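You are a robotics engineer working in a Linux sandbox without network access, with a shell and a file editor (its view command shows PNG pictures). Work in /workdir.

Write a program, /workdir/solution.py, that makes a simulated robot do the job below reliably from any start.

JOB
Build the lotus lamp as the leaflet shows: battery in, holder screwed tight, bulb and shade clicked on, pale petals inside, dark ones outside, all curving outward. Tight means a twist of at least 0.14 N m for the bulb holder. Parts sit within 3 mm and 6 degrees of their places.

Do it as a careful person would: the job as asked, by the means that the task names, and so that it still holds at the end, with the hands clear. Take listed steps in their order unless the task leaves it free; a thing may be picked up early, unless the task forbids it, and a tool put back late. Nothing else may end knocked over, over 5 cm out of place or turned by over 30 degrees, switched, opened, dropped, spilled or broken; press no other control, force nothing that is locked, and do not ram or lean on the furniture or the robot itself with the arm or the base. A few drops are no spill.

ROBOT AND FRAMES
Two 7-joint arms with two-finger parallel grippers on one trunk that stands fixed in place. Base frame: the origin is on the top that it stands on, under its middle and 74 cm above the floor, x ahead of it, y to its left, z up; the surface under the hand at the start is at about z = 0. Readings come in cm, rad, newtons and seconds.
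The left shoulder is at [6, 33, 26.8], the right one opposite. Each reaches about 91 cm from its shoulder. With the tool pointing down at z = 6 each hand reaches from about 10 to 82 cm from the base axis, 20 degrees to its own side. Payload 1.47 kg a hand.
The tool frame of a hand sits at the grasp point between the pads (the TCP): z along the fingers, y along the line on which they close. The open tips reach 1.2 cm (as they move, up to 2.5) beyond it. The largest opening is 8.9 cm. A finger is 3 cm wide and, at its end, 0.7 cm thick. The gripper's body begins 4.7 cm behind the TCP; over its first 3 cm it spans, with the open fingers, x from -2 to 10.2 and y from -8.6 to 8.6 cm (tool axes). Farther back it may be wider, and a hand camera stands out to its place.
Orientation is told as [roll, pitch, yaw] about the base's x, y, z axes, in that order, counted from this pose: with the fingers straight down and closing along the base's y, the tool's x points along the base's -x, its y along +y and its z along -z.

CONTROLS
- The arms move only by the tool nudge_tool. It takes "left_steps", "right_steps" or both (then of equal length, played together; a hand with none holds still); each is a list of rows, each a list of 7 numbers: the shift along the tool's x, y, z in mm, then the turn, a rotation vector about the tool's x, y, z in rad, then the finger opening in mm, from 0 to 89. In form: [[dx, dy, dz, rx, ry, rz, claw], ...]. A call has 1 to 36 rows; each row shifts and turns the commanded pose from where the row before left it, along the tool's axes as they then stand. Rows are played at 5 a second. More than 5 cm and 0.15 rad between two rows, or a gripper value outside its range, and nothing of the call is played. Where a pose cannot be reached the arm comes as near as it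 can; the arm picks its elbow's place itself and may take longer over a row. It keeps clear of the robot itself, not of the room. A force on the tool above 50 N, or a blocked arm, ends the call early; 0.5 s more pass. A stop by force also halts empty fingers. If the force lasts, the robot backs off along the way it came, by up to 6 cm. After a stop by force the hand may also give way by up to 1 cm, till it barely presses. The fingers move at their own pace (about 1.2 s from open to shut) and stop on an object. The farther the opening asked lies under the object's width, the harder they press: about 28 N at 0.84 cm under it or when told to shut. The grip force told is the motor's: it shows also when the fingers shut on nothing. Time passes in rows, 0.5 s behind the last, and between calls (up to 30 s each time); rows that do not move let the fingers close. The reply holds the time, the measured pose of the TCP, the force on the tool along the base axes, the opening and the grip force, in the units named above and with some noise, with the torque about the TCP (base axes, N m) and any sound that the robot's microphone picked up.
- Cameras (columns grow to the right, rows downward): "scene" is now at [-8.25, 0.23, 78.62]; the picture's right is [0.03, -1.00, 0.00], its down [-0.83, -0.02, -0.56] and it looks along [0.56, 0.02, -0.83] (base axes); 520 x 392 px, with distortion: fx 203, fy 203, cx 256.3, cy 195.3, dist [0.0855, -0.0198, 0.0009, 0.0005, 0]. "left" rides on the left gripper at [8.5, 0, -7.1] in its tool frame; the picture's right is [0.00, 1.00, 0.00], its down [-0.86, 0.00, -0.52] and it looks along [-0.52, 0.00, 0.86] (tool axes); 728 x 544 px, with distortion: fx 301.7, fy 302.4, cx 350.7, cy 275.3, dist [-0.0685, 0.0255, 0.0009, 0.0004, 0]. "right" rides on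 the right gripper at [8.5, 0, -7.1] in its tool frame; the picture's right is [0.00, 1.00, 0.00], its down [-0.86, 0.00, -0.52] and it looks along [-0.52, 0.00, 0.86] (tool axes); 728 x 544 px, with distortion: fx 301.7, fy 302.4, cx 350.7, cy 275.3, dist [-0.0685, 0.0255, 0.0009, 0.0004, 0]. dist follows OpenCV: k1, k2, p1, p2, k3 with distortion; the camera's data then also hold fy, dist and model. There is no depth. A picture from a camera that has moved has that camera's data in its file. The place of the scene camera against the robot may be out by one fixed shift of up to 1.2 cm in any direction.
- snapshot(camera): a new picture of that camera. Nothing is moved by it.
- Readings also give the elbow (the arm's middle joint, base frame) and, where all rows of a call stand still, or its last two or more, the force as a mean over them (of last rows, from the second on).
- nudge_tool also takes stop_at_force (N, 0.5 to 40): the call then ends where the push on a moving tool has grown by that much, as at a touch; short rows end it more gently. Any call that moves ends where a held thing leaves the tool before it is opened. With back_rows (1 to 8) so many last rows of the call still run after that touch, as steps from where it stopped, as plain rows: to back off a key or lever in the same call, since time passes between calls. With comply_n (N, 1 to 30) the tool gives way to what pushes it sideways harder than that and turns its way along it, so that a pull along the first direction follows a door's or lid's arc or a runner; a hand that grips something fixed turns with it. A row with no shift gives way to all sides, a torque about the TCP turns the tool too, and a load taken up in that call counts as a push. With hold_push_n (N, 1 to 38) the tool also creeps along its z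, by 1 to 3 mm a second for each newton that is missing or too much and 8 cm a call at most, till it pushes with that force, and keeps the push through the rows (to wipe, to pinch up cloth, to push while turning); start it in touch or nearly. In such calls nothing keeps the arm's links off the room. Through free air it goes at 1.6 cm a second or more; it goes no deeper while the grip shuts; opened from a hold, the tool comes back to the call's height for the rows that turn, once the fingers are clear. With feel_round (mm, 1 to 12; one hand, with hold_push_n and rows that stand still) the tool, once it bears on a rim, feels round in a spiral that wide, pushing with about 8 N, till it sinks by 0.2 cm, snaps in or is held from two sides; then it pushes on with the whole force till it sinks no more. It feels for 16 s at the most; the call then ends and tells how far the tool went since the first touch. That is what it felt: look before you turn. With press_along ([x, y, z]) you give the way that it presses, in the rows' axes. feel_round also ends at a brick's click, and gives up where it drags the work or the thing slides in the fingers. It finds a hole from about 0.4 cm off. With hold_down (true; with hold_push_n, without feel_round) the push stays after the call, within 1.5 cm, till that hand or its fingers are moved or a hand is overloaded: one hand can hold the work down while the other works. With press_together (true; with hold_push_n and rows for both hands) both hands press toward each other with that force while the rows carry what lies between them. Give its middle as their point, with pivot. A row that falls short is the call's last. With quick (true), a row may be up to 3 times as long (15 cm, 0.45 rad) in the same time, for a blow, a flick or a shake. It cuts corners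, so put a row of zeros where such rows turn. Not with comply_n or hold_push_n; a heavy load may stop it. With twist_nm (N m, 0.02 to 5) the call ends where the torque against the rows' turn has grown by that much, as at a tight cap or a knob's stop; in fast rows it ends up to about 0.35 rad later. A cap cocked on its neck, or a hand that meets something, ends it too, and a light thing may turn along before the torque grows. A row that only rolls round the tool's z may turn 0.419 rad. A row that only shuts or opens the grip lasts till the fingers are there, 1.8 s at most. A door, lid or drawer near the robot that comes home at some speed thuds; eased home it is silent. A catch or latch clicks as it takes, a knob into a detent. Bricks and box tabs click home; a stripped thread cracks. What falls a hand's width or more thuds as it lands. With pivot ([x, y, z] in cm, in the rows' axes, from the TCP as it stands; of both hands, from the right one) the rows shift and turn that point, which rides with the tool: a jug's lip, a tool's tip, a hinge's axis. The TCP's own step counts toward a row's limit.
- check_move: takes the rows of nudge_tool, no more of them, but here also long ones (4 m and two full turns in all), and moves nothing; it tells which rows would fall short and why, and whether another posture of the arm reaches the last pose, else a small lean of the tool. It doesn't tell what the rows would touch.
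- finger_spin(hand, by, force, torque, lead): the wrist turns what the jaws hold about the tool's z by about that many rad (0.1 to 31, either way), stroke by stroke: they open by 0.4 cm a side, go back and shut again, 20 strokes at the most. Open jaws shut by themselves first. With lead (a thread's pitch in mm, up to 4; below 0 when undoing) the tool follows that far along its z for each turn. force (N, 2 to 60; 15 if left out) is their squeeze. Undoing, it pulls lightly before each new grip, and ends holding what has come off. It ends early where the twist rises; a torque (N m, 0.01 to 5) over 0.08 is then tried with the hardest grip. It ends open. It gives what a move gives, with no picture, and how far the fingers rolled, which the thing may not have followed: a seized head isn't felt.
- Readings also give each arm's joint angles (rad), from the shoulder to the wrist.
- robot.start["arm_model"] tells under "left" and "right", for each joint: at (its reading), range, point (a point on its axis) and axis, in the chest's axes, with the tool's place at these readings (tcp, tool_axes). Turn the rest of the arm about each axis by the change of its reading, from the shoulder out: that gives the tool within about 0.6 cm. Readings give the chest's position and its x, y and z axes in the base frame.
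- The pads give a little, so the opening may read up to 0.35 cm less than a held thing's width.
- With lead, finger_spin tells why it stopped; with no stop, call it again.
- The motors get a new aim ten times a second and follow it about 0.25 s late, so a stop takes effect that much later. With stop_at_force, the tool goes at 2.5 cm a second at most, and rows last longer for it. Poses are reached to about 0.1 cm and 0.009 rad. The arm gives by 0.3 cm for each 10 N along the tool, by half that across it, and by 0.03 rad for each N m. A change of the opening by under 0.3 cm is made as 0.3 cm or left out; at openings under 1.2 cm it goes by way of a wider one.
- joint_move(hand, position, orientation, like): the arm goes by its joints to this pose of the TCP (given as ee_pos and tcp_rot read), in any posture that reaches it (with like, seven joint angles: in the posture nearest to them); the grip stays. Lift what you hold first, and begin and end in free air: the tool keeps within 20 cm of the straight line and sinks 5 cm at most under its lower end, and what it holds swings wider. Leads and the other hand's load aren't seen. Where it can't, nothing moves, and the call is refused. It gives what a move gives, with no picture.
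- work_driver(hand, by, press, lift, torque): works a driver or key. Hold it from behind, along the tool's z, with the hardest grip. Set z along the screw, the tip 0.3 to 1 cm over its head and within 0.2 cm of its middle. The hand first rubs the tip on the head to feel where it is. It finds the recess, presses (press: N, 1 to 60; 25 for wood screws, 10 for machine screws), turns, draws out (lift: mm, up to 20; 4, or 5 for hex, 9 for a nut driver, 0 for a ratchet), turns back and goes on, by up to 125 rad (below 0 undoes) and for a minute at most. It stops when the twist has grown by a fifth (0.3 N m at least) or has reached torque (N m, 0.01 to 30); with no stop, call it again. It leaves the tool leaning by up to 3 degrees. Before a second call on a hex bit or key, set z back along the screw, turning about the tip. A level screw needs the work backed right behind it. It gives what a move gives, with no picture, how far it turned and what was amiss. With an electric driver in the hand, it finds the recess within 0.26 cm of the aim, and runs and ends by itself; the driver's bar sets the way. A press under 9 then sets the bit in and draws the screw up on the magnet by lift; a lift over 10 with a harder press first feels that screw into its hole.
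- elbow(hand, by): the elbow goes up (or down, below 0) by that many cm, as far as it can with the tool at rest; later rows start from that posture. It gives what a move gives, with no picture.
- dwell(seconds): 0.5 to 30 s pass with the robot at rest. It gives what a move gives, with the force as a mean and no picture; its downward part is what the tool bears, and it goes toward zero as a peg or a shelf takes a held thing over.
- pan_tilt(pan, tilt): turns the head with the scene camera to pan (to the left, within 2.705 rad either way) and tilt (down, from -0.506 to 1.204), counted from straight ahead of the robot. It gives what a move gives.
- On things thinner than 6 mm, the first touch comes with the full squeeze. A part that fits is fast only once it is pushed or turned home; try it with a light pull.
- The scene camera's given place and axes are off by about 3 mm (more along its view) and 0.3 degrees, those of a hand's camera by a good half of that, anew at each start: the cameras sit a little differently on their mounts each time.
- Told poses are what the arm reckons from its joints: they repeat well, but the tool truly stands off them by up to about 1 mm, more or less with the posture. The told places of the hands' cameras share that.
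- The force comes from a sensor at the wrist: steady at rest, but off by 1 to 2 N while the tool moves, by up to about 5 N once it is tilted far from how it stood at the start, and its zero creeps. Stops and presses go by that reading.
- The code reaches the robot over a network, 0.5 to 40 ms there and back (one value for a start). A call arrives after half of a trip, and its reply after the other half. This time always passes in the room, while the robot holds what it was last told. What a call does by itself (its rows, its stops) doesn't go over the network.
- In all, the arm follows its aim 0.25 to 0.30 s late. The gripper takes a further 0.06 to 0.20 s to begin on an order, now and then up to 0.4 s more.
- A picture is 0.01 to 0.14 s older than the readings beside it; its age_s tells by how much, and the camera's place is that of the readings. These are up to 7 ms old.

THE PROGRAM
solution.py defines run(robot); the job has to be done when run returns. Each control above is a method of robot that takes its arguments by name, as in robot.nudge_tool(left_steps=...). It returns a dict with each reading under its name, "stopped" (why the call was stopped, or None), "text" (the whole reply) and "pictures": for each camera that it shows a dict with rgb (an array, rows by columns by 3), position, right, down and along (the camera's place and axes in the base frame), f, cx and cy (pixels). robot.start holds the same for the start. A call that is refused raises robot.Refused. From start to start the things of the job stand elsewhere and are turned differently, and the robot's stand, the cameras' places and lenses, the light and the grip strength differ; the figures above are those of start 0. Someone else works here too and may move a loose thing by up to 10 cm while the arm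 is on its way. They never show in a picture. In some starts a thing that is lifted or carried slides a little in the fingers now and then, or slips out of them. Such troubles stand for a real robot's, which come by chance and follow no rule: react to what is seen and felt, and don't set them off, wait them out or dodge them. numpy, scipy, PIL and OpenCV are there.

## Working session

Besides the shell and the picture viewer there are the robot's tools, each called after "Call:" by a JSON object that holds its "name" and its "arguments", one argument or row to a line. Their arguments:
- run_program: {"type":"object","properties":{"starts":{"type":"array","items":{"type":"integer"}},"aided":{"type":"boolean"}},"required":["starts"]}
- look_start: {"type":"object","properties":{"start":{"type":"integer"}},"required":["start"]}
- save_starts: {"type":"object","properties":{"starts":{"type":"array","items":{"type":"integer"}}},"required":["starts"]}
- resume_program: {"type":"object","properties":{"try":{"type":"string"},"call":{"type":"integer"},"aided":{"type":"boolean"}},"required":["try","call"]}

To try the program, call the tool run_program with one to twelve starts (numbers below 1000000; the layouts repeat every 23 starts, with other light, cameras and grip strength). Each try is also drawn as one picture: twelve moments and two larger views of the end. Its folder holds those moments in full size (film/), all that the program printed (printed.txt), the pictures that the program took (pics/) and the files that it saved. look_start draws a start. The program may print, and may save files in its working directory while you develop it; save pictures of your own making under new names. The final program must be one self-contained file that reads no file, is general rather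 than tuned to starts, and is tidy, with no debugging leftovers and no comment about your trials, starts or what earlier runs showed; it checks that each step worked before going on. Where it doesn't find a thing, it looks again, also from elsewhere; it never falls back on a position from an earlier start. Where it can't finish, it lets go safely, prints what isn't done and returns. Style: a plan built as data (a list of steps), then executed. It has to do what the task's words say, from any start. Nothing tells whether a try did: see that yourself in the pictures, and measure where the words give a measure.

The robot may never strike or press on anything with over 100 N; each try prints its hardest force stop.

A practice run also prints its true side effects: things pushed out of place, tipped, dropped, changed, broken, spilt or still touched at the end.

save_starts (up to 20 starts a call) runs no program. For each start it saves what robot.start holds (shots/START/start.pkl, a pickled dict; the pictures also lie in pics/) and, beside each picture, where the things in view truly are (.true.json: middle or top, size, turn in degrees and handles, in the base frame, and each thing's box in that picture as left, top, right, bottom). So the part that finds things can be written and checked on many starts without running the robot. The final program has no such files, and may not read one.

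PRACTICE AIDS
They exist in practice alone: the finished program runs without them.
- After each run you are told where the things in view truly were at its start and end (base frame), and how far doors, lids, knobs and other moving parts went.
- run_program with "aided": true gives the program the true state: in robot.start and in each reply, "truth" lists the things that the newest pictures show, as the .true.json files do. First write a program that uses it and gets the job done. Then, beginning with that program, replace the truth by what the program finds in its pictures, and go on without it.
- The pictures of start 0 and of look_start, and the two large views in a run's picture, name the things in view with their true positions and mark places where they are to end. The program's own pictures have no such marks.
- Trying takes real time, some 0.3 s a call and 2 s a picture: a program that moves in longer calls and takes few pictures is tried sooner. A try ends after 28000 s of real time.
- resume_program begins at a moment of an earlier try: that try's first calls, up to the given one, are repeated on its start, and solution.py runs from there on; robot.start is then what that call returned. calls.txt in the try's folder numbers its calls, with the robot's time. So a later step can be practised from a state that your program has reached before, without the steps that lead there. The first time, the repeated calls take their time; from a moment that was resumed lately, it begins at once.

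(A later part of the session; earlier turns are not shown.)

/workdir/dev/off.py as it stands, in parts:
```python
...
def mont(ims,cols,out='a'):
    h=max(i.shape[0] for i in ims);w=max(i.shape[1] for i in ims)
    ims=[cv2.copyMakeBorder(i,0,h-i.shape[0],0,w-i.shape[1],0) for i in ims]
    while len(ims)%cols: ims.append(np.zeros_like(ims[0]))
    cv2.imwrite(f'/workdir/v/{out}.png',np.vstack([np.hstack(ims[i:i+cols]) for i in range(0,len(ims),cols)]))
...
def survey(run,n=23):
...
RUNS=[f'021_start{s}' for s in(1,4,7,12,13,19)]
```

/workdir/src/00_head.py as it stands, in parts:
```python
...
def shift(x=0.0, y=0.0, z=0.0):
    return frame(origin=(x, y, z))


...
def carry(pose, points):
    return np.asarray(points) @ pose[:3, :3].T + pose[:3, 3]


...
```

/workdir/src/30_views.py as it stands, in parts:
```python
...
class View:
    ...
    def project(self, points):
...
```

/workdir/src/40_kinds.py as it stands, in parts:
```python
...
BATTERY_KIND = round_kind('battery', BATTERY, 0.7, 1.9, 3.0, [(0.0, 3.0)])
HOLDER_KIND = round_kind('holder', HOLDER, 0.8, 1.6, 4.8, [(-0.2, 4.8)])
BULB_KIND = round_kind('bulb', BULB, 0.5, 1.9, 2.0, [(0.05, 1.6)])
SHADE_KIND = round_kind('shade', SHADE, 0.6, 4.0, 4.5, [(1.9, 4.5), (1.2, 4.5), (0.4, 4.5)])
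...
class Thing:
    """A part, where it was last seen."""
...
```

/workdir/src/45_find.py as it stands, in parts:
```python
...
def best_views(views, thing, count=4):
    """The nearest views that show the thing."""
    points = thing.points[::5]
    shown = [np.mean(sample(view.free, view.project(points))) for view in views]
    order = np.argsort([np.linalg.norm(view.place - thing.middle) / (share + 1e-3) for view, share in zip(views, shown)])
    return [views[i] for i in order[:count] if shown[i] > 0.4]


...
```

```bash
cd /workdir && cat src/45_find.py src/50_bench.py
```

```text
# ---------------------------------------------------------------------------- finding parts

CHANNELS = NAMES + ['vein']


class Volume:
    """For each small cell of a block of space, how much it looks like each material in the views."""

    CELL = 0.34

    def __init__(self, views, low, high):
        self.low, self.size = np.r_[low, 0], np.r_[np.ceil(np.subtract(high, low) / self.CELL), 23].astype(int)
        total = np.zeros((*self.size, len(CHANNELS) + 1), np.float32)
        for view in views:
            maps = self.maps(view)
            first, last = (np.clip((view.place[:2] + span - low) / self.CELL, 0, self.size[:2]).astype(int)
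                           for span in (-27, 27))
            if (last > first).all():
                cells = np.stack(np.mgrid[first[0]:last[0], first[1]:last[1], :1], -1)[:, :, 0] * self.CELL + self.low
                weight = np.float32(np.linalg.norm(cells - view.place, axis=-1, keepdims=True) / 30) ** -4
                for k in range(self.size[2]):
                    pixels = view.project(cells + k * self.CELL * EZ)
                    values = np.concatenate([sample(part, pixels) for part in maps], -1)
                    total[first[0]:last[0], first[1]:last[1], k] += weight * values
        self.cover = total[:, :, 6, -1] / 255
        self.cells = np.zeros((*self.size, len(CHANNELS)), np.uint8)
        for k in range(self.size[2]):
            self.cells[:, :, k] = 255 * total[:, :, k, :-1] / np.maximum(total[:, :, k, -1:], 60)

    @staticmethod
    def maps(view):
        """The view's likeness to each channel, and where it is free, in stacks of at most four."""
        colours = view.colours()
        purple = cv2.GaussianBlur(colours[..., 0], (0, 0), 0.8)
        size = int(1.4 * view.lens[0, 0] / max(view.place[2], 12)) | 1
        filled = cv2.morphologyEx(purple, cv2.MORPH_CLOSE, cv2.getStructuringElement(cv2.MORPH_ELLIPSE, (size, size)))
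        vein = np.clip(2.5 * (filled - purple) / np.maximum(filled, 0.3) - 0.15, 0, 1) * (filled > 0.35) * (purple > -0.05)
        layers = [likeness(colours, name) for name in NAMES] + [vein, np.ones_like(vein)]
        layers = [np.uint8(255 * layer * view.free) for layer in layers]
        return [np.dstack(layers[i:i + 4]) for i in range(0, len(layers), 4)]

    def score(self, pattern, axes, origins):
        """How well the pattern fits, for turns and places that broadcast against each other."""
        offsets = (axes @ pattern.points.T).swapaxes(-1, -2)
        index = np.float32((origins - self.low) / self.CELL + 0.5)[..., None, :] + np.float32(offsets / self.CELL)
        index = np.clip(index.astype(np.int32), 0, self.size - 1)
        return self.cells[index[..., 0], index[..., 1], index[..., 2], pattern.channels] @ pattern.weights / 255


class Pattern:
    """What a kind of part looks like in a volume when it rests in a certain way.

    Each group is a channel, a weight and points in the part's frame.
    """

    def __init__(self, kind, axes, centre, groups, tilts):
        self.kind, self.rest, self.tilts = kind, frame(axes) @ shift(*-centre), tilts
        self.points = carry(self.rest, np.concatenate([points for *_, points in groups]))
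        self.channels = np.concatenate([[CHANNELS.index(name)] * len(points) for name, _, points in groups])
        self.weights = np.float32(np.concatenate([[weight / len(points)] * len(points) for _, weight, points in groups]))
        self.height = -carry(self.rest, kind.shape.points)[:, 2].min()
        self.yaws = np.arange(0, 6.28, 0.175) if any(tilts) else np.zeros(1)

    def seeds(self, volume, count):
        """The best distinct poses on a coarse grid."""
        key = ndimage.maximum_filter(volume.cells[..., self.channels[0]].max(2), 5 - 4 * self.kind.is_petal)
        spots = 2 * volume.CELL * np.argwhere(key[::2, ::2] > 90) + volume.low[:2]
        if not len(spots):
            return []
        origins = np.concatenate([np.c_[spots, np.full(len(spots), self.height + z)] for z in (0.2, 0.9, 1.7, 2.6)])
        turns = spin(self.yaws[:, None] * EZ)
        scores = np.array([volume.score(self, axes, origins) for axes in turns])
        poses = []
        while len(poses) < count and scores.max() > 0.3:
            i, j = np.unravel_index(scores.argmax(), scores.shape)
            poses.append(frame(turns[i], origins[j]))
            near = np.linalg.norm((origins - origins[j])[:, :2], axis=1) < 2.2
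            scores[np.ix_(np.cos(self.yaws - self.yaws[i]) > 0.8, near)] = 0
        return poses

    def climb(self, volume, pose, chance):
        """Improves a seed by drawing poses about it and moving toward the best of them."""
        spread = np.array([0.35, 0.35, 0.5, *self.tilts, 0.09 * any(self.tilts)])
        mean, sigma = np.zeros(6), spread
        for _ in range(9):
            draws = mean + sigma * chance.standard_normal((160, 6))
            scores = volume.score(self, pose[:3, :3] @ spin(draws[:, 3:]), pose[:3, 3] + draws[:, :3])
            best = np.argsort(-scores)[:20]
            mean, sigma = draws[best].mean(0), 0.45 * sigma + 0.6 * draws[best].std(0)
        pose = frame(pose[:3, :3] @ spin(mean[3:]), pose[:3, 3] + mean[:3])
        return Thing(self.kind, pose @ self.rest, match=float(scores[best].mean()))


def petal_patterns(kind):
    shape = kind.shape

    def blade(shares, across, beyond=0.0):
        widths = shape.half_width * np.interp(shares, shape.STATIONS, shape.WIDTHS)
        return [shape.section(share)[:3, 3] + x * (width + beyond) * EX for share, width in zip(shares, widths) for x in across]

    sides = blade(np.linspace(0.06, 0.9, 11), (-0.8, 0.8)) + blade(np.linspace(0.15, 0.75, 5), (-0.5, 0.5))
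    groups = [(shape.material, 0.7, sides + blade([0.96], [0])),
              (shape.material, -0.45, blade(np.linspace(0.06, 1, 11), (-1, 1), 0.4) + blade([1.06], [0])),
              ('vein', 0.5, blade(np.linspace(0.4, 0.8, 9), [0])), ('vein', -0.3, sides[22:]),
              ('tab', 0.4, lattice((-0.5, 0.5, 2), (0, 0, 1), (0.3, 2.1, 4))),
              ('tab', -0.25, np.r_[lattice((-1.25, 1.25, 2), (0, 0, 1), (0.2, 1.8, 3)), [(0, 0, -0.5)]])]
    chord = shape.section(1)[:3, 3]
    return [Pattern(kind, spin(np.pi / 2 * EY) @ aim(chord, side * EY)[:3, :3].T, shape.section(0.45)[:3, 3], groups, (0.2, 0.1))
            for side in (-1, 1)]


def round_patterns(kind, key):
    """Patterns of a round part that lies, stands or stands on its head; key is its most telling material."""
    shape, patterns = kind.shape, []
    for tilt in (np.pi / 2,) if shape is BULB else (np.pi / 2, 0, np.pi):
        axes = spin(tilt * EY)
        up = shape.normals @ axes[2]
        rim = (np.abs(up) < 0.25) & (np.linalg.norm(shape.normals, axis=1) > 0.5)
        shown = {name: (shape.materials == NAMES.index(name)) & (up > -0.05) for name in [key] + NAMES}
        shown = {name: faces for name, faces in shown.items() if faces.any()}
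        groups = []
        for name, faces in shown.items():
            groups.append((name, 1.2 / len(shown), shape.centres[faces] - 0.1 * shape.normals[faces]))
            groups.append((name, -0.8 / len(shown), (shape.centres + 0.7 * shape.normals)[rim]))
        patterns.append(Pattern(kind, axes, shape.middle, groups, (0, 0.06 * np.sin(tilt).round())))
    return patterns


PATTERNS = (petal_patterns(PALE_KIND) + petal_patterns(DARK_KIND) + round_patterns(BATTERY_KIND, 'blue')
            + round_patterns(HOLDER_KIND, 'black') + round_patterns(BULB_KIND, 'flame') + round_patterns(SHADE_KIND, 'white'))


def best_views(views, thing, count=4):
    """The nearest views that show the thing."""
    points = thing.points[::5]
    shown = [np.mean(sample(view.free, view.project(points))) for view in views]
    order = np.argsort([np.linalg.norm(view.place - thing.middle) / (share + 1e-3) for view, share in zip(views, shown)])
    return [views[i] for i in order[:count] if shown[i] > 0.4]


def filled(shape, pose, views):
    """How much of the shape, as the views would show it, has its materials' colours."""
    fits = []
    for view in views:
        image = paint(view, shape, pose)[0][::2, ::2] * view.free[::2, ::2]
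        rows, columns = np.nonzero(image)
        fits.append(likeness(view.colours(2.0 * np.c_[columns, rows]), image[rows, columns] - 1))
    fits = np.concatenate(fits + [np.zeros(20)])
    return float(fits.mean())


# ---------------------------------------------------------------------------- what is on the table

class Bench:
    """What is known of the table: the lamp's base, the loose parts and the parts that are fitted."""

    def __init__(self, body):
        self.body, self.arms = body, list(body.arms.values())
        self.base, self.loose, self.fitted, self.surveyed = None, [], [], False

    def arm_for(self, spot):
        return self.body.arms['left' if spot[1] > 0 else 'right']

    def floor(self, points):
        """The height of the board or the table under the points."""
        x, y, _ = carry(inverse(self.base), points).T
        return np.where((x > -17) & (x < 20.8) & (np.abs(y) < 44.3), BOARD_TOP, 0.0)

    def solids(self, without=None):
        """Points on all that stands or lies on the table."""
        things = [thing.points for thing in self.loose + self.fitted if thing is not without]
        return np.concatenate([carry(self.base, FIXTURES)] + things)

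    def update(self):
        """Tells the arms what to keep clear of."""
        blanket = lattice((28, 66, 20), (-48, 48, 49), (3.5, 0, 1))
        if not self.surveyed:
            blanket[np.abs(blanket[:, 1] - self.base[1, 3]) > 17, 2] = 13
        self.body.obstacles = cKDTree(np.r_[self.solids(), blanket])
        self.body.corner = carry(self.base, ROOM_CORNER)
        self.body.board = carry(self.base, BOARD)

    def keep_high(self):
        """Keeps the arms high up and their elbows in, while nothing is known of the room."""
        self.body.obstacles = cKDTree(lattice((10, 66, 29), (-48, 48, 49), (16, 0, 1)))
        self.body.corner = np.array([-16, -54, 1.0])

    def locate(self):
        """Finds the lamp's base and, by looking at it, how each hand camera sits and how it renders colours."""
        pictures = self.body.robot.start['pictures']
        base = find_base([View(pictures[arm.name]) for arm in self.arms])
        for y in (8, -8, 22, -22):
            if base is None:
                self.keep_high()
                arm = self.arm_for((0, y))
                view = arm.watch((45, y, 40), (45, y, 0))
                base = view and find_base([view])
        if base is None:
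            raise Trouble("the lamp's base is not to be seen")
        self.base = base
        self.update()
        views, top = {}, carry(self.base, SOCKET_TOP * EZ)
        for arm in self.arms:
            arm.other.rest()
            shots = [arm.watch(top + 20 * EZ - 5 * heading(angle), top, [angle + np.pi / 2])
                     for angle in arm.side * np.array([1.6, np.pi, -1.6])]
            views[arm.name] = [view for view in shots if view]
        self.base, mounts = calibrate(self.base, views)
        for arm in self.arms:
            arm.mount = mounts[arm.name]
        return sum(views.values(), [])

    def survey(self):
        """Pictures of the whole board and its surroundings, from above."""
        views = []
        for arm in self.arms[::-1]:
            arm.other.rest()
            rows = ((-7, (9, 25, 39)), (3, (33, 17, 0)), (13, (9, 25, 39)))
            for x, y in [(x, y) for x, columns in rows for y in columns if y or arm.side < 0]:
                eye, spot = carry(self.base, [(x, arm.side * y, 30), (1.3 * x - 1, arm.side * y, 0)])
                views.append(arm.watch(eye, spot, (-2.2, -np.pi / 2, -0.9)))
        return [view for view in views if view]
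```

```bash
cd /workdir && cat dev/off.py dev/t_find.py dev/devlib.py dev/fake.py dev/xlib.py dev/x6.py dev/x9.py mk.sh; ls runs; df -h . | tail -1; nproc; free -m
```

```text
"""offline helpers: loads src/*.py"""
import glob,pickle,sys,time,json
for _f in sorted(glob.glob('/workdir/src/*.py')): exec(compile(open(_f).read(),_f,'exec'))
from scipy.optimize import least_squares
np.set_printoptions(precision=2,suppress=True,linewidth=180)
def pk(f): return pickle.load(open(f,'rb'))
def vw(f,mount=np.eye(4),cut=328):
    v=View(pk('/workdir/runs/'+f+'.pkl'),mount); v.free[cut:]=0; v.framed=v.free; v.name=f; return v
def dpose(d): return frame(spin(d[3:6]),d[:3])
def show(v,items,half=(90,70),sc=2,c=None):
    if c is None: c=v.project(carry(items[0][1],items[0][0].middle))
    x0,y0=np.clip(np.array(c)-half,0,np.array([728,544])-2*np.array(half)).astype(int)
    im=cv2.resize(v.rgb[y0:y0+2*half[1],x0:x0+2*half[0],::-1],None,fx=sc,fy=sc,interpolation=cv2.INTER_CUBIC)
    for it in items:
        for u in (outline(v,it[0],it[1])[1]-[x0,y0]+.5)*sc-.5: cv2.circle(im,(int(u[0]*16),int(u[1]*16)),12,it[2] if len(it)>2 else (0,255,0),-1,cv2.LINE_AA,4)
    return im
def mont(ims,cols,out='a'):
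    h=max(i.shape[0] for i in ims);w=max(i.shape[1] for i in ims)
    ims=[cv2.copyMakeBorder(i,0,h-i.shape[0],0,w-i.shape[1],0) for i in ims]
    while len(ims)%cols: ims.append(np.zeros_like(ims[0]))
    cv2.imwrite(f'/workdir/v/{out}.png',np.vstack([np.hstack(ims[i:i+cols]) for i in range(0,len(ims),cols)]))
def fit_shape(make,x,sig,groups,iters=(8,6,4,3,2,2,2),psig=(3,3,3,.5,.5,.5)):
    """groups: [(pose,[views])]; returns x, poses"""
    x=np.array(x,float);x0=x.copy();poses=[g[0] for g in groups];n=len(x)
    for reach in iters:
        sh=make(x);obs=[];(ed,shr)=sh.mark_edges;mid=shift(*sh.middle)
        for gi,(g,T) in enumerate(zip(groups,poses)):
            for v in g[1]:
                m,p,nr,mat=outline(v,sh,T)
                if len(m)==0: continue
                m=cKDTree(sh.marks).query(m)[1]
                d,w=find_edges(v,p,nr,mat,reach);obs.append((gi,v,ed[m],shr[m],p+d[:,None]*nr,nr,w))
        def res(y):
            P=make(y[:n]).points;r=[]
            for gi,v,e,s,t,nr,w in obs:
                T=poses[gi]@mid@dpose(y[n+6*gi:])@inverse(mid);r.append(w*((v.project(carry(T,P[e[:,0]]*(1-s)+P[e[:,1]]*s))-t)*nr).sum(1))
            return np.r_[np.concatenate(r),.3*(y[:n]-x0)/sig,.3*y[n:]/np.tile(psig,len(poses))]
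        s=least_squares(res,np.r_[x,np.zeros(6*len(poses))],loss='cauchy',f_scale=reach/4,max_nfev=12);x=s.x[:n]
        poses=[T@mid@dpose(s.x[n+6*i:])@inverse(mid) for i,T in enumerate(poses)]
    print(np.round(x,2).tolist(),'med',np.median(abs(s.fun)))
    return x,poses
def tri(vs,uvs):
    A=np.zeros((3,3));b=np.zeros(3)
    for v,uv in zip(vs,uvs):
        d=v.rays([uv])[0];M=np.eye(3)-np.outer(d,d);A+=M;b+=M@v.place
    return np.linalg.solve(A,b)
def lv(f,w=None,w2=None):
    d=pk(f if f.startswith('/') else '/workdir/runs/'+f+'.pkl');v=View.__new__(View);v.__dict__.update(d);v.tint=np.zeros(3,np.float32) if 'tint' not in d else d['tint']
    if 'hands' not in d:
        v.framed=np.zeros_like(v.free);v.framed[5:495,5:-5]=1;v.hands=[];v.slack=.06;v.add_hand(v.tool,w or 8.9,True)
        if w2: v.add_hand(v.other,w2,False)
    v.name=f;return v
def metas(run):
    out=[]
    with open(f'/workdir/runs/{run}/views.pk','rb') as f:
        while True:
            try: out.append(pickle.load(f))
            except Exception: break
    fs=sorted(glob.glob(f'/workdir/runs/{run}/pics/*.json'),key=lambda f:int(f.split('/')[-1].split('_')[0]));fs=[f for f in fs if 'true' not in f and '/000_' not in f]
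    i=0
    for m in out:
        for j in range(i,len(fs)):
            if m['cam'] in fs[j][-11:] and np.abs(np.subtract(json.load(open(fs[j]))['position'],m['told'][:3,3])).max()<.02: m['file']=fs[j][:-4]+'png';i=j+1;break
    return out
def mkview(run,m,off=0):
    v=View.__new__(View);v.__dict__.update(m);v.free=cv2.imdecode(m['png'],0);v.framed=np.zeros_like(v.free);v.framed[5:495,5:-5]=1
    v.rgb=np.ascontiguousarray(cv2.imread(m['file'])[...,::-1]);return v
def survey(run,n=23):
    ms=metas(run)[:n];vs=[mkview(run,m) for m in ms]
    try: base,cal=pk(f'/workdir/runs/{run}/cal.pk')
    except FileNotFoundError: return None,vs,[]
    for v in vs[:6]: v.pose=v.told@cal[v.cam][0]
    for v in vs: v.balance(carry(base,BOARD))
    tr={}
    for m in ms:
        for t in m['truth'] or []: tr[(t['name'],round(t['centre'][0]),round(t['centre'][1]))]=t
    out=[]
    for t in tr.values():
        if not any(t['name']==o['name'] and np.linalg.norm(np.subtract(t['centre'],o['centre']))<.3 for o in out): out.append(t)
    return base,vs,out
RUNS=[f'021_start{s}' for s in(1,4,7,12,13,19)]
from off import *
def terr(th,tr):
    c=[(np.linalg.norm(th.middle-t['centre']),t) for t in tr if th.kind.name.split()[0] in t['name']]
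    if not c: return ''
    d,t=min(c,key=lambda x:x[0]);return f"err {d:.2f} tilt {np.degrees(np.arccos(th.pose[2,2])):.0f}/{t.get('tilt')}" if d<2.5 else ''
if __name__=='__main__':
  ims=[]
  for r in [RUNS[int(a)] for a in sys.argv[1:]]:
    base,vs,tr=survey(r);t=time.time();vol=Volume(vs[6:],base[:2,3]+(-23,-54),base[:2,3]+(25,54));print('vol',time.time()-t)
    rng=np.random.default_rng(0)
    for p in PATTERNS:
        t=time.time();seeds=p.seeds(vol,16 if p.kind.is_petal else 3);t1=time.time();ths=sorted([p.climb(vol,s,rng) for s in seeds],key=lambda t:-t.match)
        print(p.kind.name,len(p.points),f'{t1-t:.1f} {time.time()-t1:.1f}','; '.join(f'{th.middle} {th.match:.2f} {terr(th,tr)}' for th in ths[:10]))
    c=vol.cells[::-1,::-1,6]
    for ch in(('dark','vein','pale'),('blue','tab','brass'),('white','flame','black'),('steel','steel','steel')): ims.append(cv2.resize(c[...,[CHANNELS.index(n) for n in ch]],None,fx=2.3,fy=2.3))
  mont(ims,2)

# ======== development aids (not part of the final program)
import sys, time, pickle, warnings, traceback, resource
warnings.filterwarnings('ignore')
np.set_printoptions(precision=2, suppress=True, linewidth=170)
class Spy:
    """Logs every call to log.txt."""
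    def __init__(s, robot):
        s.r = robot; s.start = robot.start; s.Refused = robot.Refused; s.n = 0; s.truth = None
        s.out = sys.stdout; sys.stdout = open('log.txt', 'w', buffering=1)
    def __getattr__(s, name):
        f = getattr(s.r, name)
        def g(**k):
            s.n += 1
            try: r = f(**k)
            except s.Refused as e:
                print(f'#{s.n} {name} REFUSED {e}'); raise
            s.truth = r.get('truth')
            if name == 'snapshot': print(f'#{s.n} snap {k["camera"]} cpu{time.process_time():.0f}'); return r
            if 'clock' not in r: return r
            hs = [h for h in ('left', 'right') if h + '_steps' in k or k.get('hand') == h]
            opt = {a: b for a, b in k.items() if not a.endswith('_steps') and a not in ('hand', 'position', 'orientation', 'like')}
            extra = [l for l in r['text'].split('\n') if not l.startswith(('left_', 'right_', 'chest', 'head', 'clock', 'left joints', 'right joints', 'truth'))]
            print(f'#{s.n} t{r["clock"]} {name[:5]}', *[f'{h[0].upper()} {r[h+"_ee_pos"]} {r[h+"_tcp_rot"]} F{r[h+"_wrist_force"]} w{r[h+"_gripper_width"]} g{r[h+"_gripper_force"]}' + (f' q{np.round(r[h+"_joint angles"],1)}' if name=='joint_move' else '') for h in hs], opt or '', ' | '.join(extra)[:330])
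            s.last = r
            return r
        return g
_look = Arm.look
def _saved_look(self):
    v = _look(self); r = self.body.robot
    meta = {k: x for k, x in v.__dict__.items() if k not in ('rgb', 'free', 'framed')}
    meta.update(n=r.n, cam=self.name, tool=self.pose, width=self.width, truth=r.truth, png=cv2.imencode('.png', v.free)[1])
    v.n = r.n
    with open('views.pk', 'ab') as f: pickle.dump(meta, f)
    return v
Arm.look = _saved_look
from off import *
class Fake:
    """kinematics only"""
    class Refused(Exception): pass
    def __init__(s,n,verbose=True):
        s.start=pk(f'/workdir/shots/{n}/start.pkl');s.r=dict(s.start);s.b=Body(s);s.t=0;s.v=verbose;s.cmd={h:a.pose for h,a in s.b.arms.items()};s.calls=0
    def set(s,h,q,T):
        s.r=dict(s.r);s.cmd[h]=T;s.r[h+'_joint angles']=q;s.r[h+'_ee_pos']=T[:3,3];s.r[h+'_tcp_rot']=Rotation.from_matrix(T[:3,:3]@FINGERS_DOWN).as_euler('xyz');s.r['stopped']=None;s.calls+=1
    def joint_move(s,hand,position,orientation,like):
        q=np.array(like);dt=.9+np.max(abs(q-s.r[hand+'_joint angles'])*[1.4,1.4,1.4,1.4,1,1,1]);s.t+=dt;s.set(hand,q,tool_pose(position,*orientation))
        if s.v:print(f'{s.t:.0f} J',hand[0],np.array(position),q)
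        return s.r
    def nudge_tool(s,left_steps=None,right_steps=None,**k):
        h='left' if left_steps else 'right';rows=left_steps or right_steps;T=s.cmd[h];q=np.array(s.r[h+'_joint angles'])[None];ch=s.b.arms[h].chain
        for r in rows:
            T=T@frame(spin(r[3:6]),np.array(r[:3])/10);q,ok=ch.solve(T,q,4,False)
        s.t+=.5+.2*len(rows);s.set(h,q[0],T);s.r[h+'_gripper_width']=rows[-1][6]/10
        if s.v:print(f'{s.t:.0f} n',h[0],T[:3,3],q[0],'' if ok[0] else 'SHORT')
        return s.r
    def snapshot(s,camera):
        p=dict(s.start['pictures'][camera]);C=s.cmd[camera]@CAMERA;p.update(position=C[:3,3],right=C[:3,0],down=C[:3,1],along=C[:3,2]);return {'pictures':{camera:p}}
if __name__=='__main__':
    for n in(0,1):
        f=Fake(n,n==1);body=Body(f);b=Bench(body);b.base=shift(44,-3 if n==0 else 2);b.update();t=time.time();vs=b.survey();print(len(vs),f.t,time.time()-t)
        g=lattice((24,68,12),(-52,52,27),(2,0,1));g[:,1]+=b.base[1,3];print(sum((v.sees(g)&(np.linalg.norm(g-v.place,axis=1)<38)).astype(int) for v in vs).reshape(12,27)[::-1,::-1])
def snap(arm,name):
    v=arm.look();pickle.dump((v,arm.pose,arm.width,arm.other.pose,arm.other.width) and dict(v.__dict__,tool=arm.pose,other=arm.other.pose),open(name+'.pkl','wb'));return v
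def watch(c,along,down): return aim(along,np.cross(down,along),c)@inverse(CAMERA)
class X:
    def __init__(s,robot):
        s.robot=Spy(robot);s.b=Body(s.robot);s.L,s.R=s.b.arms['left'],s.b.arms['right'];s.base=shift(43.97,-3.05)
        s.fix=carry(s.base,FIXTURES);s.obs=np.r_[s.fix,lattice((28,66,20),(-46,46,47),(3.5,0,1))];s.b.obstacles=cKDTree(s.obs)
    def floor(s,p): return np.where((abs(p[:,1]+3)<44.5)&(abs(p[:,0]-46)<19),.82,0)
    def park(s,a): a.travel(tool_pose((40,36*a.side,30),yaw=a.side*0.8))
    def measure(s,a,th,tag):
        vs=[]
        for i,d in enumerate(((-5,-4),(5,4))):
            c=th.middle+(*d,21);gs=[watch(c,th.middle-c,heading(z))@turn(EY,0) for z in np.arange(0,6.2,np.pi/4)];g=gs[a.effort(gs).argmin()]
            a.travel(g,opening=8.9);vs.append(snap(a,f'{tag}_l{i}'))
        T,sup=refine(th.kind.shape,th.pose,vs,(12,8,5,3,2,2));print('RES',tag,'moved',apart(T,th.pose),sup,T[:3,3],T[:3,2]);th.pose=T;th.views=vs
    def pick(s,a,th,tag,extra=np.zeros((0,3))):
        gs=rank_grasps(th,np.r_[s.fix,extra],s.floor)
        for g in gs:
            if (g.by_end or second_grasps(th.kind,inverse(g.pose)@th.pose,g.width)) and np.isfinite(a.postures([g.pose])[1]).any(): break
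        print('RES',tag,len(gs),'grasp',carry(inverse(th.pose),g.pose[:3,3]),g.pose[:3,2],g.width,g.opening,g.merit)
        a.travel(g.pose@shift(z=-8),[g.pose],opening=g.opening);snap(a,tag+'_hover');a.slide(g.pose@shift(z=-3));print('RES short',a.feel(g.pose,5))
        a.grip(g.width-th.kind.squeeze);print('RES grip',a.width,a.grip_force);a.held=Thing(th.kind,inverse(a.pose)@th.pose);a.slide(shift(z=12)@g.pose);return g
    def hand(s,a,g,tag):
        t=a.other;k=a.held.kind;hold=a.held.pose;ends=second_grasps(k,hold,g.width);best=(np.inf,)
        for e in(0.55,0.8):
            d=np.array([0,-a.side*np.cos(e),np.sin(e)]);A=aim(d,-EZ);Bm=aim(-(hold@k.tips)[:3,2],EZ,(hold@k.tips)[:3,3]);M=shift(44,-3+a.side*12,22)@A@inverse(Bm)
            ca=a.postures([M])[1].min();ct=t.postures([M@hold@x for x in ends])[1].min(1)+[2*abs((hold@x)[1,1])*(not k.is_petal) for x in ends]
            if ca+ct.min()<best[0]:best=(ca+ct.min(),M,ends[ct.argmin()])
        _,M,end=best;print('RES meet',best[0],len(ends))
        a.travel(M);P=a.pose@hold;t.travel(P@end@shift(z=-7),[P@end],opening=k.width+1.6)
        vs=[snap(a,tag+'_g0'),snap(t,tag+'_t0')];P2,sup=refine(k.shape,P,vs,(12,8,5,3,2,2));print('RES inhand',apart(P,P2),sup);np.save(tag+'_P0',P2)
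        t.slide(P2@end@shift(z=-4));print('RES short',t.feel(P2@end,4,0.6));t.grip(max(k.width-k.squeeze,.15));print('RES grip',t.width,t.grip_force)
        a.grip(g.width+1.5);a.held=None;a.slide(a.target@shift(z=-3));a.slide(a.target@shift(z=-5),opening=8.9)
        vs=[snap(a,tag+'_g1'),snap(t,tag+'_t1')];P3,sup=refine(k.shape,P2,vs,(10,7,5,3,2,2));print('RES after',apart(P2,P3),sup);np.save(tag+'_P1',P3)
        t.held=Thing(k,inverse(t.pose)@P3);s.park(a);return t
    def over(s,a,P,tag,high=9):
        k=a.held.kind;hold=a.held.pose
        Ps=[P] if k.is_petal else [P@turn(EZ,x) for x in np.arange(0,6.2,.5)]
        c=a.postures([x@inverse(hold) for x in Ps]);c=(c[1]+0.2*abs(c[0][...,6])).min(1);P=Ps[c.argmin()]
        a.travel(shift(z=high)@P@inverse(hold),[P@inverse(hold)]);a.slide(shift(z=1.2)@P@inverse(hold));v=snap(a,tag+'_over')
        B,sup=refine(RIMS,s.base,[v],(4,3,2,1.5),(.3,.3,.001,.001,.001,.005),RIMS.edges);h,s2=refine(k.shape,hold,[v.within(a.pose,.04)],(4,3,2),(.1,.02));print('RES base',B[:3,3],sup,'hold',apart(h,hold),s2)
        a.held.pose=h;return B@inverse(s.base)@P
    def at(s,a,tag): P=a.pose@a.held.pose;print('RES',tag,'part at',carry(inverse(s.base),P[:3,3]),'F',a.force,'T',a.torque,'w',a.width,a.grip_force)
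    def leave(s,a,tag):
        a.grip(a.width+1.2);a.held=None;a.slide(shift(z=8)@a.target);snap(a,tag+'_done')
    def calib(s,arms):
        vs={}
        for a in arms:
            if abs(a.other.pose[1,3])<30: s.park(a.other)
            vs[a.name]=[]
            for i,(yaw,p) in enumerate(((1.6,0),(3.14,.3),(-1.6,0))):
                T=tool_pose((0,0,0),pitch=p,yaw=yaw*a.side);C=T@CAMERA;T[:3,3]=s.base[:3,3]+(0,0,4.6)-20*carry(frame(C[:3,:3]),unit([0,-.25,1]))-C[:3,3]
                a.travel(T,opening=8.9);vs[a.name].append(snap(a,f'cal_{a.name}{i}'))
        s.base,m=calibrate(s.base,vs);print('RES base',s.base[:3,3],unspin(s.base[:3,:3]))
        for a in arms: a.mount=m[a.name];print('RES mount',a.mount[:3,3],unspin(a.mount[:3,:3])*57.3,[refine(RIMS,s.base,[v],(2,1.5),(.3,.3,.001,.001,.001,.005),RIMS.edges)[0][:2,3] for v in vs[a.name]])
        pickle.dump((s.base,m),open('/workdir/dev/cal0.pk','wb'))
    def load(s):
        s.base,m=pickle.load(open('/workdir/dev/cal0.pk','rb'))
        for a in(s.L,s.R):a.mount=m[a.name]
def hand2(s,a,g,tag):
    t=a.other;k=a.held.kind;hold=a.held.pose;ends=second_grasps(k,hold,g.width);best=(np.inf,)
    for e in(0.55,0.8):
        d=np.array([0,-a.side*np.cos(e),np.sin(e)]);A=aim(d,-EZ);Bm=aim(-(hold@k.tips)[:3,2],EZ,(hold@k.tips)[:3,3]);M=shift(44,-3+a.side*12,22)@A@inverse(Bm)
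        ca=a.postures([M])[1].min();ct=t.postures([M@hold@x for x in ends])[1].min(1)+[8*abs((hold@x)[1,1])*(not k.is_petal) for x in ends]
        if ca+ct.min()<best[0]:best=(ca+ct.min(),M,ends[ct.argmin()])
    _,M,end=best;print('RES meet',best[0],len(ends),(hold@end)[:3,1])
    a.travel(M);P=a.pose@hold;t.travel(P@end@shift(z=-7),[P@end],opening=k.width+1.6)
    vs=[snap(a,tag+'_g0'),snap(t,tag+'_t0')]
    t.slide(P@end@shift(z=-4));print('RES short',t.feel(P@end,4,0.6));t.grip(max(k.width-k.squeeze-.3,.15));print('RES grip',t.width,t.grip_force)
    a.grip(g.width+1.5);a.held=None;a.slide(a.target@shift(z=-3));a.slide(a.target@shift(z=-5),opening=8.9)
    vs=[snap(a,tag+'_g1'),snap(t,tag+'_t1')]
    t.held=Thing(k,inverse(end));s.park(a);return t
def push(x,a,tag,P,zs):
    H=inverse(a.held.pose)
    for z in zs:
        a.slide(shift(z=z-P[2,3])@P@H,step=.1);x.at(a,f'{tag} {z:.2f}')
        if abs(a.force[2])>32 or 'click' in x.b.reply['text']: break
    z=z
    for dz in(.3,.5,.7,.9):
        a.slide(shift(z=z+dz-P[2,3])@P@H,step=.1);x.at(a,f'{tag} pull {z+dz:.2f}')
        if a.force[2]<-3.5:break
    a.slide(shift(z=z+.25-P[2,3])@P@H,step=.1)
def run(robot):
    x=X(robot);L,R=x.L,x.R;x.load();x.base[2,3]=0;L.opening=1.1
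    x.obs=np.r_[x.obs,carry(x.base@shift(z=4.07),HOLDER.skin),carry(shift(44,25,.9)@turn(EZ,np.pi/2),DARK.skin)];x.b.obstacles=cKDTree(x.obs)
    ring=np.array([(58.4-.0+1.2*np.cos(a),18.5+1.2*np.sin(a),1.8) for a in np.arange(0,6.2,.4)])
    G=tool_pose((60.48,13.85,3.47),-.003,0,-.934);B=aim((-.59,.8,.08),EZ,(60.52,13.8,1.73));h=inverse(G)@B
    L.held=Thing(BULB_KIND,aim(h[:3,2]*(1,0,1),EY,h[:3,3]*(1,0,1)));g=Grasp(G,1.6,3,0)
    a=hand2(x,L,g,'bulb');keep=a.held.pose.copy()
    P=x.over(a,x.base@shift(z=8.07),'bulb',7);a.held.pose=keep;H=inverse(keep);a.slide(shift(z=.5)@P@H)
    push(x,a,'bulb',P,np.arange(8.2,6.2,-.1));snap(a,'bulb_in');x.leave(a,'bulb');x.measure(a,Thing(BULB_KIND,shift(z=-.75)@P),'bulbin');x.park(a)
    th=Thing(SHADE_KIND,aim((-.48,.88,0),EZ,(61.77,25.9,3.1)));x.measure(L,th,'shade');g=x.pick(L,th,'shade',ring);h=L.held.pose
    L.held.pose=aim(h[:3,2]*(1,0,1),EY,h[:3,3]*(1,0,1));a=hand2(x,L,g,'shade');keep=a.held.pose.copy()
    P=x.over(a,x.base@shift(z=8.07),'shade',7);a.held.pose=keep;H=inverse(keep);a.slide(shift(z=.3)@P@H)
    push(x,a,'shade',P,np.arange(7.9,5.6,-.1));snap(a,'shade_in');x.leave(a,'shade');x.measure(a,Thing(SHADE_KIND,shift(z=-1)@P),'shadein');x.park(a)
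def run(robot):
    robot=Spy(robot);body=Body(robot);b=Bench(body);vs=b.locate();print('RES base',b.base[:3,3],[ (a.mount[:3,3],a.tint) for a in b.arms]);vs+=b.survey()
    pickle.dump((b.base,{a.name:(a.mount,a.tint) for a in b.arms}),open('cal.pk','wb'));print('RES',len(vs),time.process_time(),resource.getrusage(0).ru_maxrss/1e3)
#!/bin/bash
cd /workdir; cat "$@" > solution.py; python3 -m py_compile solution.py
002_start1
004_start0
005_start0
006_start10
006_start19
006_start2
006_start3
007_start3
008_start0
009_start0
010_start0
011_start0
012_start0
013_start0
014_start0
015_start0
016_start0
017_start0
018_start0
019_start1
020_start1
021_start1
021_start12
021_start13
021_start19
021_start4
021_start7
/dev/vda        252G  2.2G   79G   3% /
2
               total        used        free      shared  buff/cache   available
Mem:            3984         279        3653          13         272        3704
Swap:              0           0           0
```

View /workdir/start0/pics/000_scene.png

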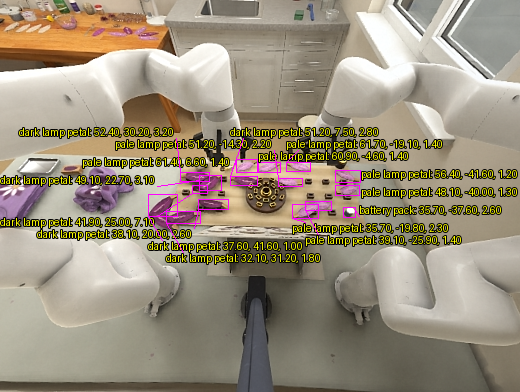

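```bash
cd /workdir/dev && cat > t_show.py <<'E'
from off import *
r=RUNS[int(sys.argv[1])];base,vs,tr=survey(r)
ims=[]
for i in sys.argv[2:]:
    v=vs[int(i)];im=v.rgb[...,::-1].copy();cv2.putText(im,i,(5,20),0,.7,(0,0,255),2);ims.append(im)
mont(ims,2)
print([(i,v.cam[0],v.place.round(0).tolist()) for i,v in enumerate(vs)])
E
python3 t_show.py 4 7 10 16 21
```

```text
[(0, 'l', [44.0, -3.0, 25.0]), (1, 'l', [49.0, 2.0, 25.0]), (2, 'l', [44.0, 7.0, 25.0]), (3, 'r', [44.0, 7.0, 25.0]), (4, 'r', [49.0, 2.0, 25.0]), (5, 'r', [44.0, -3.0, 25.0]), (6, 'r', [37.0, -7.0, 30.0]), (7, 'r', [37.0, -23.0, 30.0]), (8, 'r', [37.0, -37.0, 30.0]), (9, 'r', [47.0, -31.0, 30.0]), (10, 'r', [47.0, -15.0, 30.0]), (11, 'r', [47.0, 2.0, 30.0]), (12, 'r', [57.0, -7.0, 30.0]), (13, 'r', [57.0, -23.0, 30.0]), (14, 'r', [57.0, -37.0, 30.0]), (15, 'l', [37.0, 11.0, 30.0]), (16, 'l', [37.0, 27.0, 30.0]), (17, 'l', [37.0, 41.0, 30.0]), (18, 'l', [47.0, 35.0, 30.0]), (19, 'l', [47.0, 19.0, 30.0]), (20, 'l', [57.0, 11.0, 30.0]), (21, 'l', [57.0, 27.0, 30.0]), (22, 'l', [57.0, 41.0, 30.0])]
```

View /workdir/v/a.png

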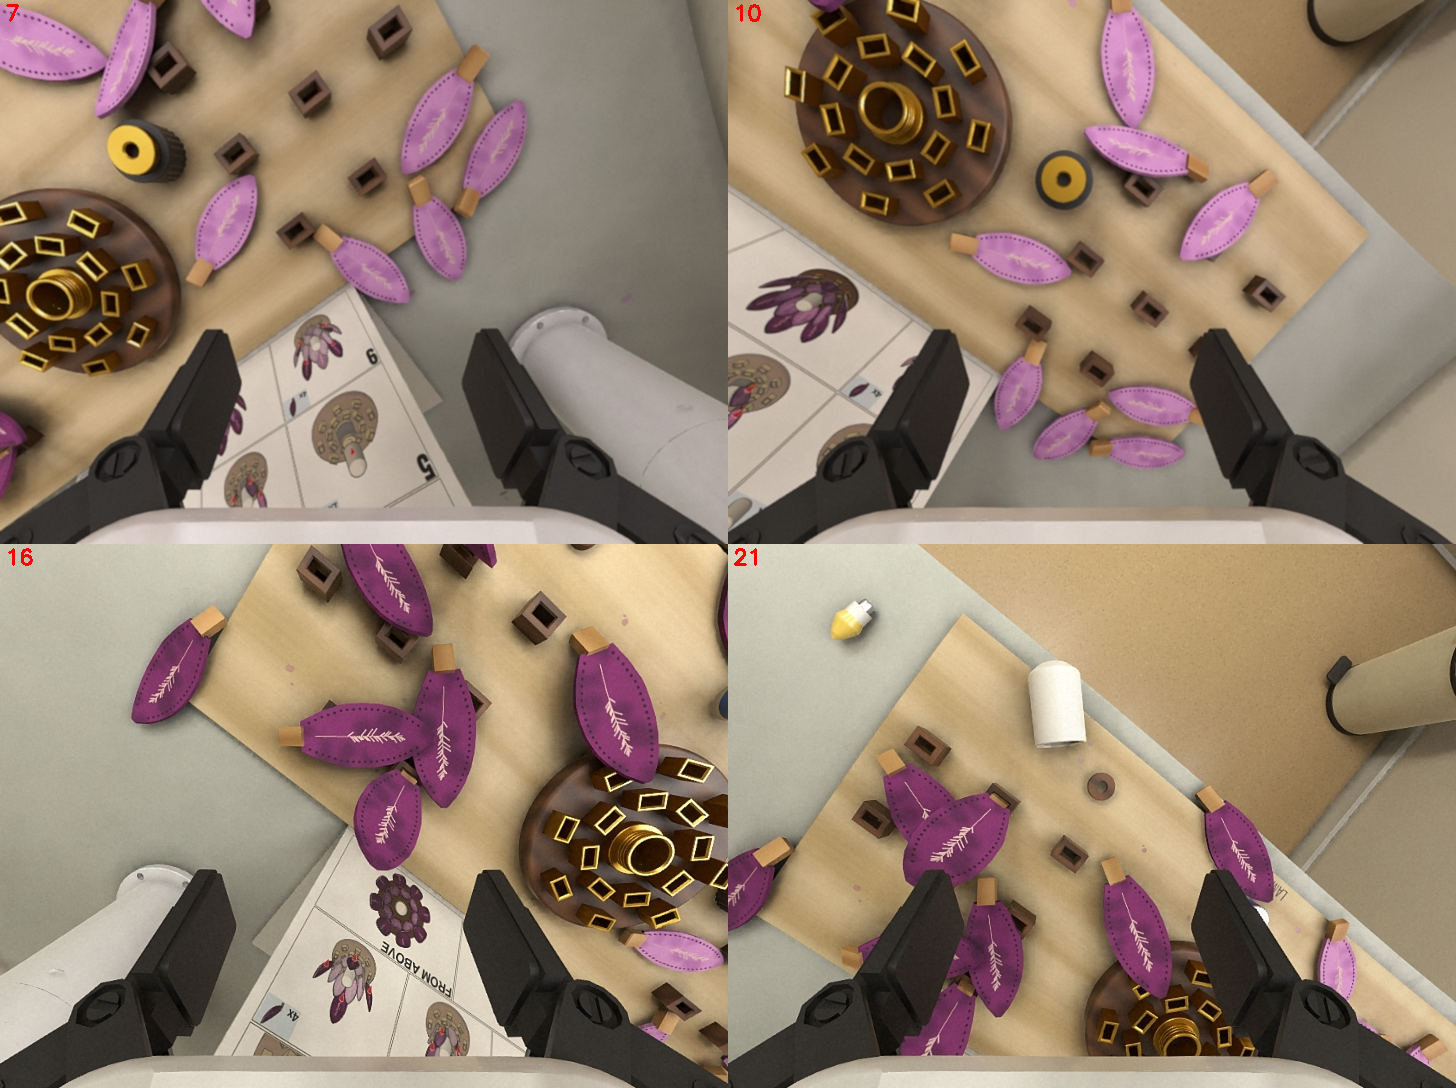

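```bash
cd /workdir/dev && cat > t_lab.py <<'E'
from off import *
RP={1:((202,73),(348,80),(640,268)),4:((309,130),(419,61),(565,32)),7:((318,38),(284,174),(620,76)),12:((156,50),(379,56),(570,44)),13:((177,41),(44,80),(477,138)),19:((309,72),(109,217),(587,257))}
ims=[]
for r in RUNS:
    base,vs,tr=survey(r);n=int(r.split('start')[1])
    bat=[t for t in tr if 'batt' in t['name']][0];print(r,bat)
    sp=[carry(base,(24-py/7,54-px/7,2.5)) for px,py in RP[n]]+[np.array(bat['centre'])]
    for k,s in zip((SHADE_KIND,BULB_KIND,HOLDER_KIND,BATTERY_KIND),sp):
        th=Thing(k,shift(*(s-k.shape.middle)));bv=best_views(vs[6:],th,2)
        for v in bv: 
            c=v.project(s);x0,y0=np.clip(c-45,0,[728-90,544-90]).astype(int);ims.append(cv2.resize(v.rgb[y0:y0+90,x0:x0+90,::-1],None,fx=2,fy=2,interpolation=cv2.INTER_CUBIC))
mont(ims,8)
E
python3 t_lab.py
```

```text
021_start1 {'name': 'battery pack', 'centre': [48.2, -42.4, 1.5], 'size': [3.0, 3.0, 3.4], 'yaw': -3.0, 'tilt': 90, 'foot_top_z': [-0.2, 3.2]}
021_start4 {'name': 'battery pack', 'centre': [37.4, -34.1, 2.6], 'size': [3.0, 3.0, 3.4], 'yaw': -101.0, 'tilt': 0, 'foot_top_z': [0.9, 4.3]}
021_start7 {'name': 'battery pack', 'centre': [57.1, -27.5, 2.6], 'size': [3.0, 3.0, 3.4], 'yaw': -154.0, 'tilt': 0, 'foot_top_z': [0.9, 4.3]}
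021_start12 {'name': 'battery pack', 'centre': [40.7, -32.9, 2.6], 'size': [3.0, 3.0, 3.4], 'yaw': -43.0, 'tilt': 0, 'foot_top_z': [0.9, 4.3]}
021_start13 {'name': 'battery pack', 'centre': [58.1, 4.4, 2.6], 'size': [3.0, 3.0, 3.4], 'yaw': -29.0, 'tilt': 0, 'foot_top_z': [0.9, 4.3]}
021_start19 {'name': 'battery pack', 'centre': [34.1, -47.2, 1.5], 'size': [3.0, 3.0, 3.4], 'yaw': -177.0, 'tilt': 90, 'foot_top_z': [-0.6, 3.6]}
```

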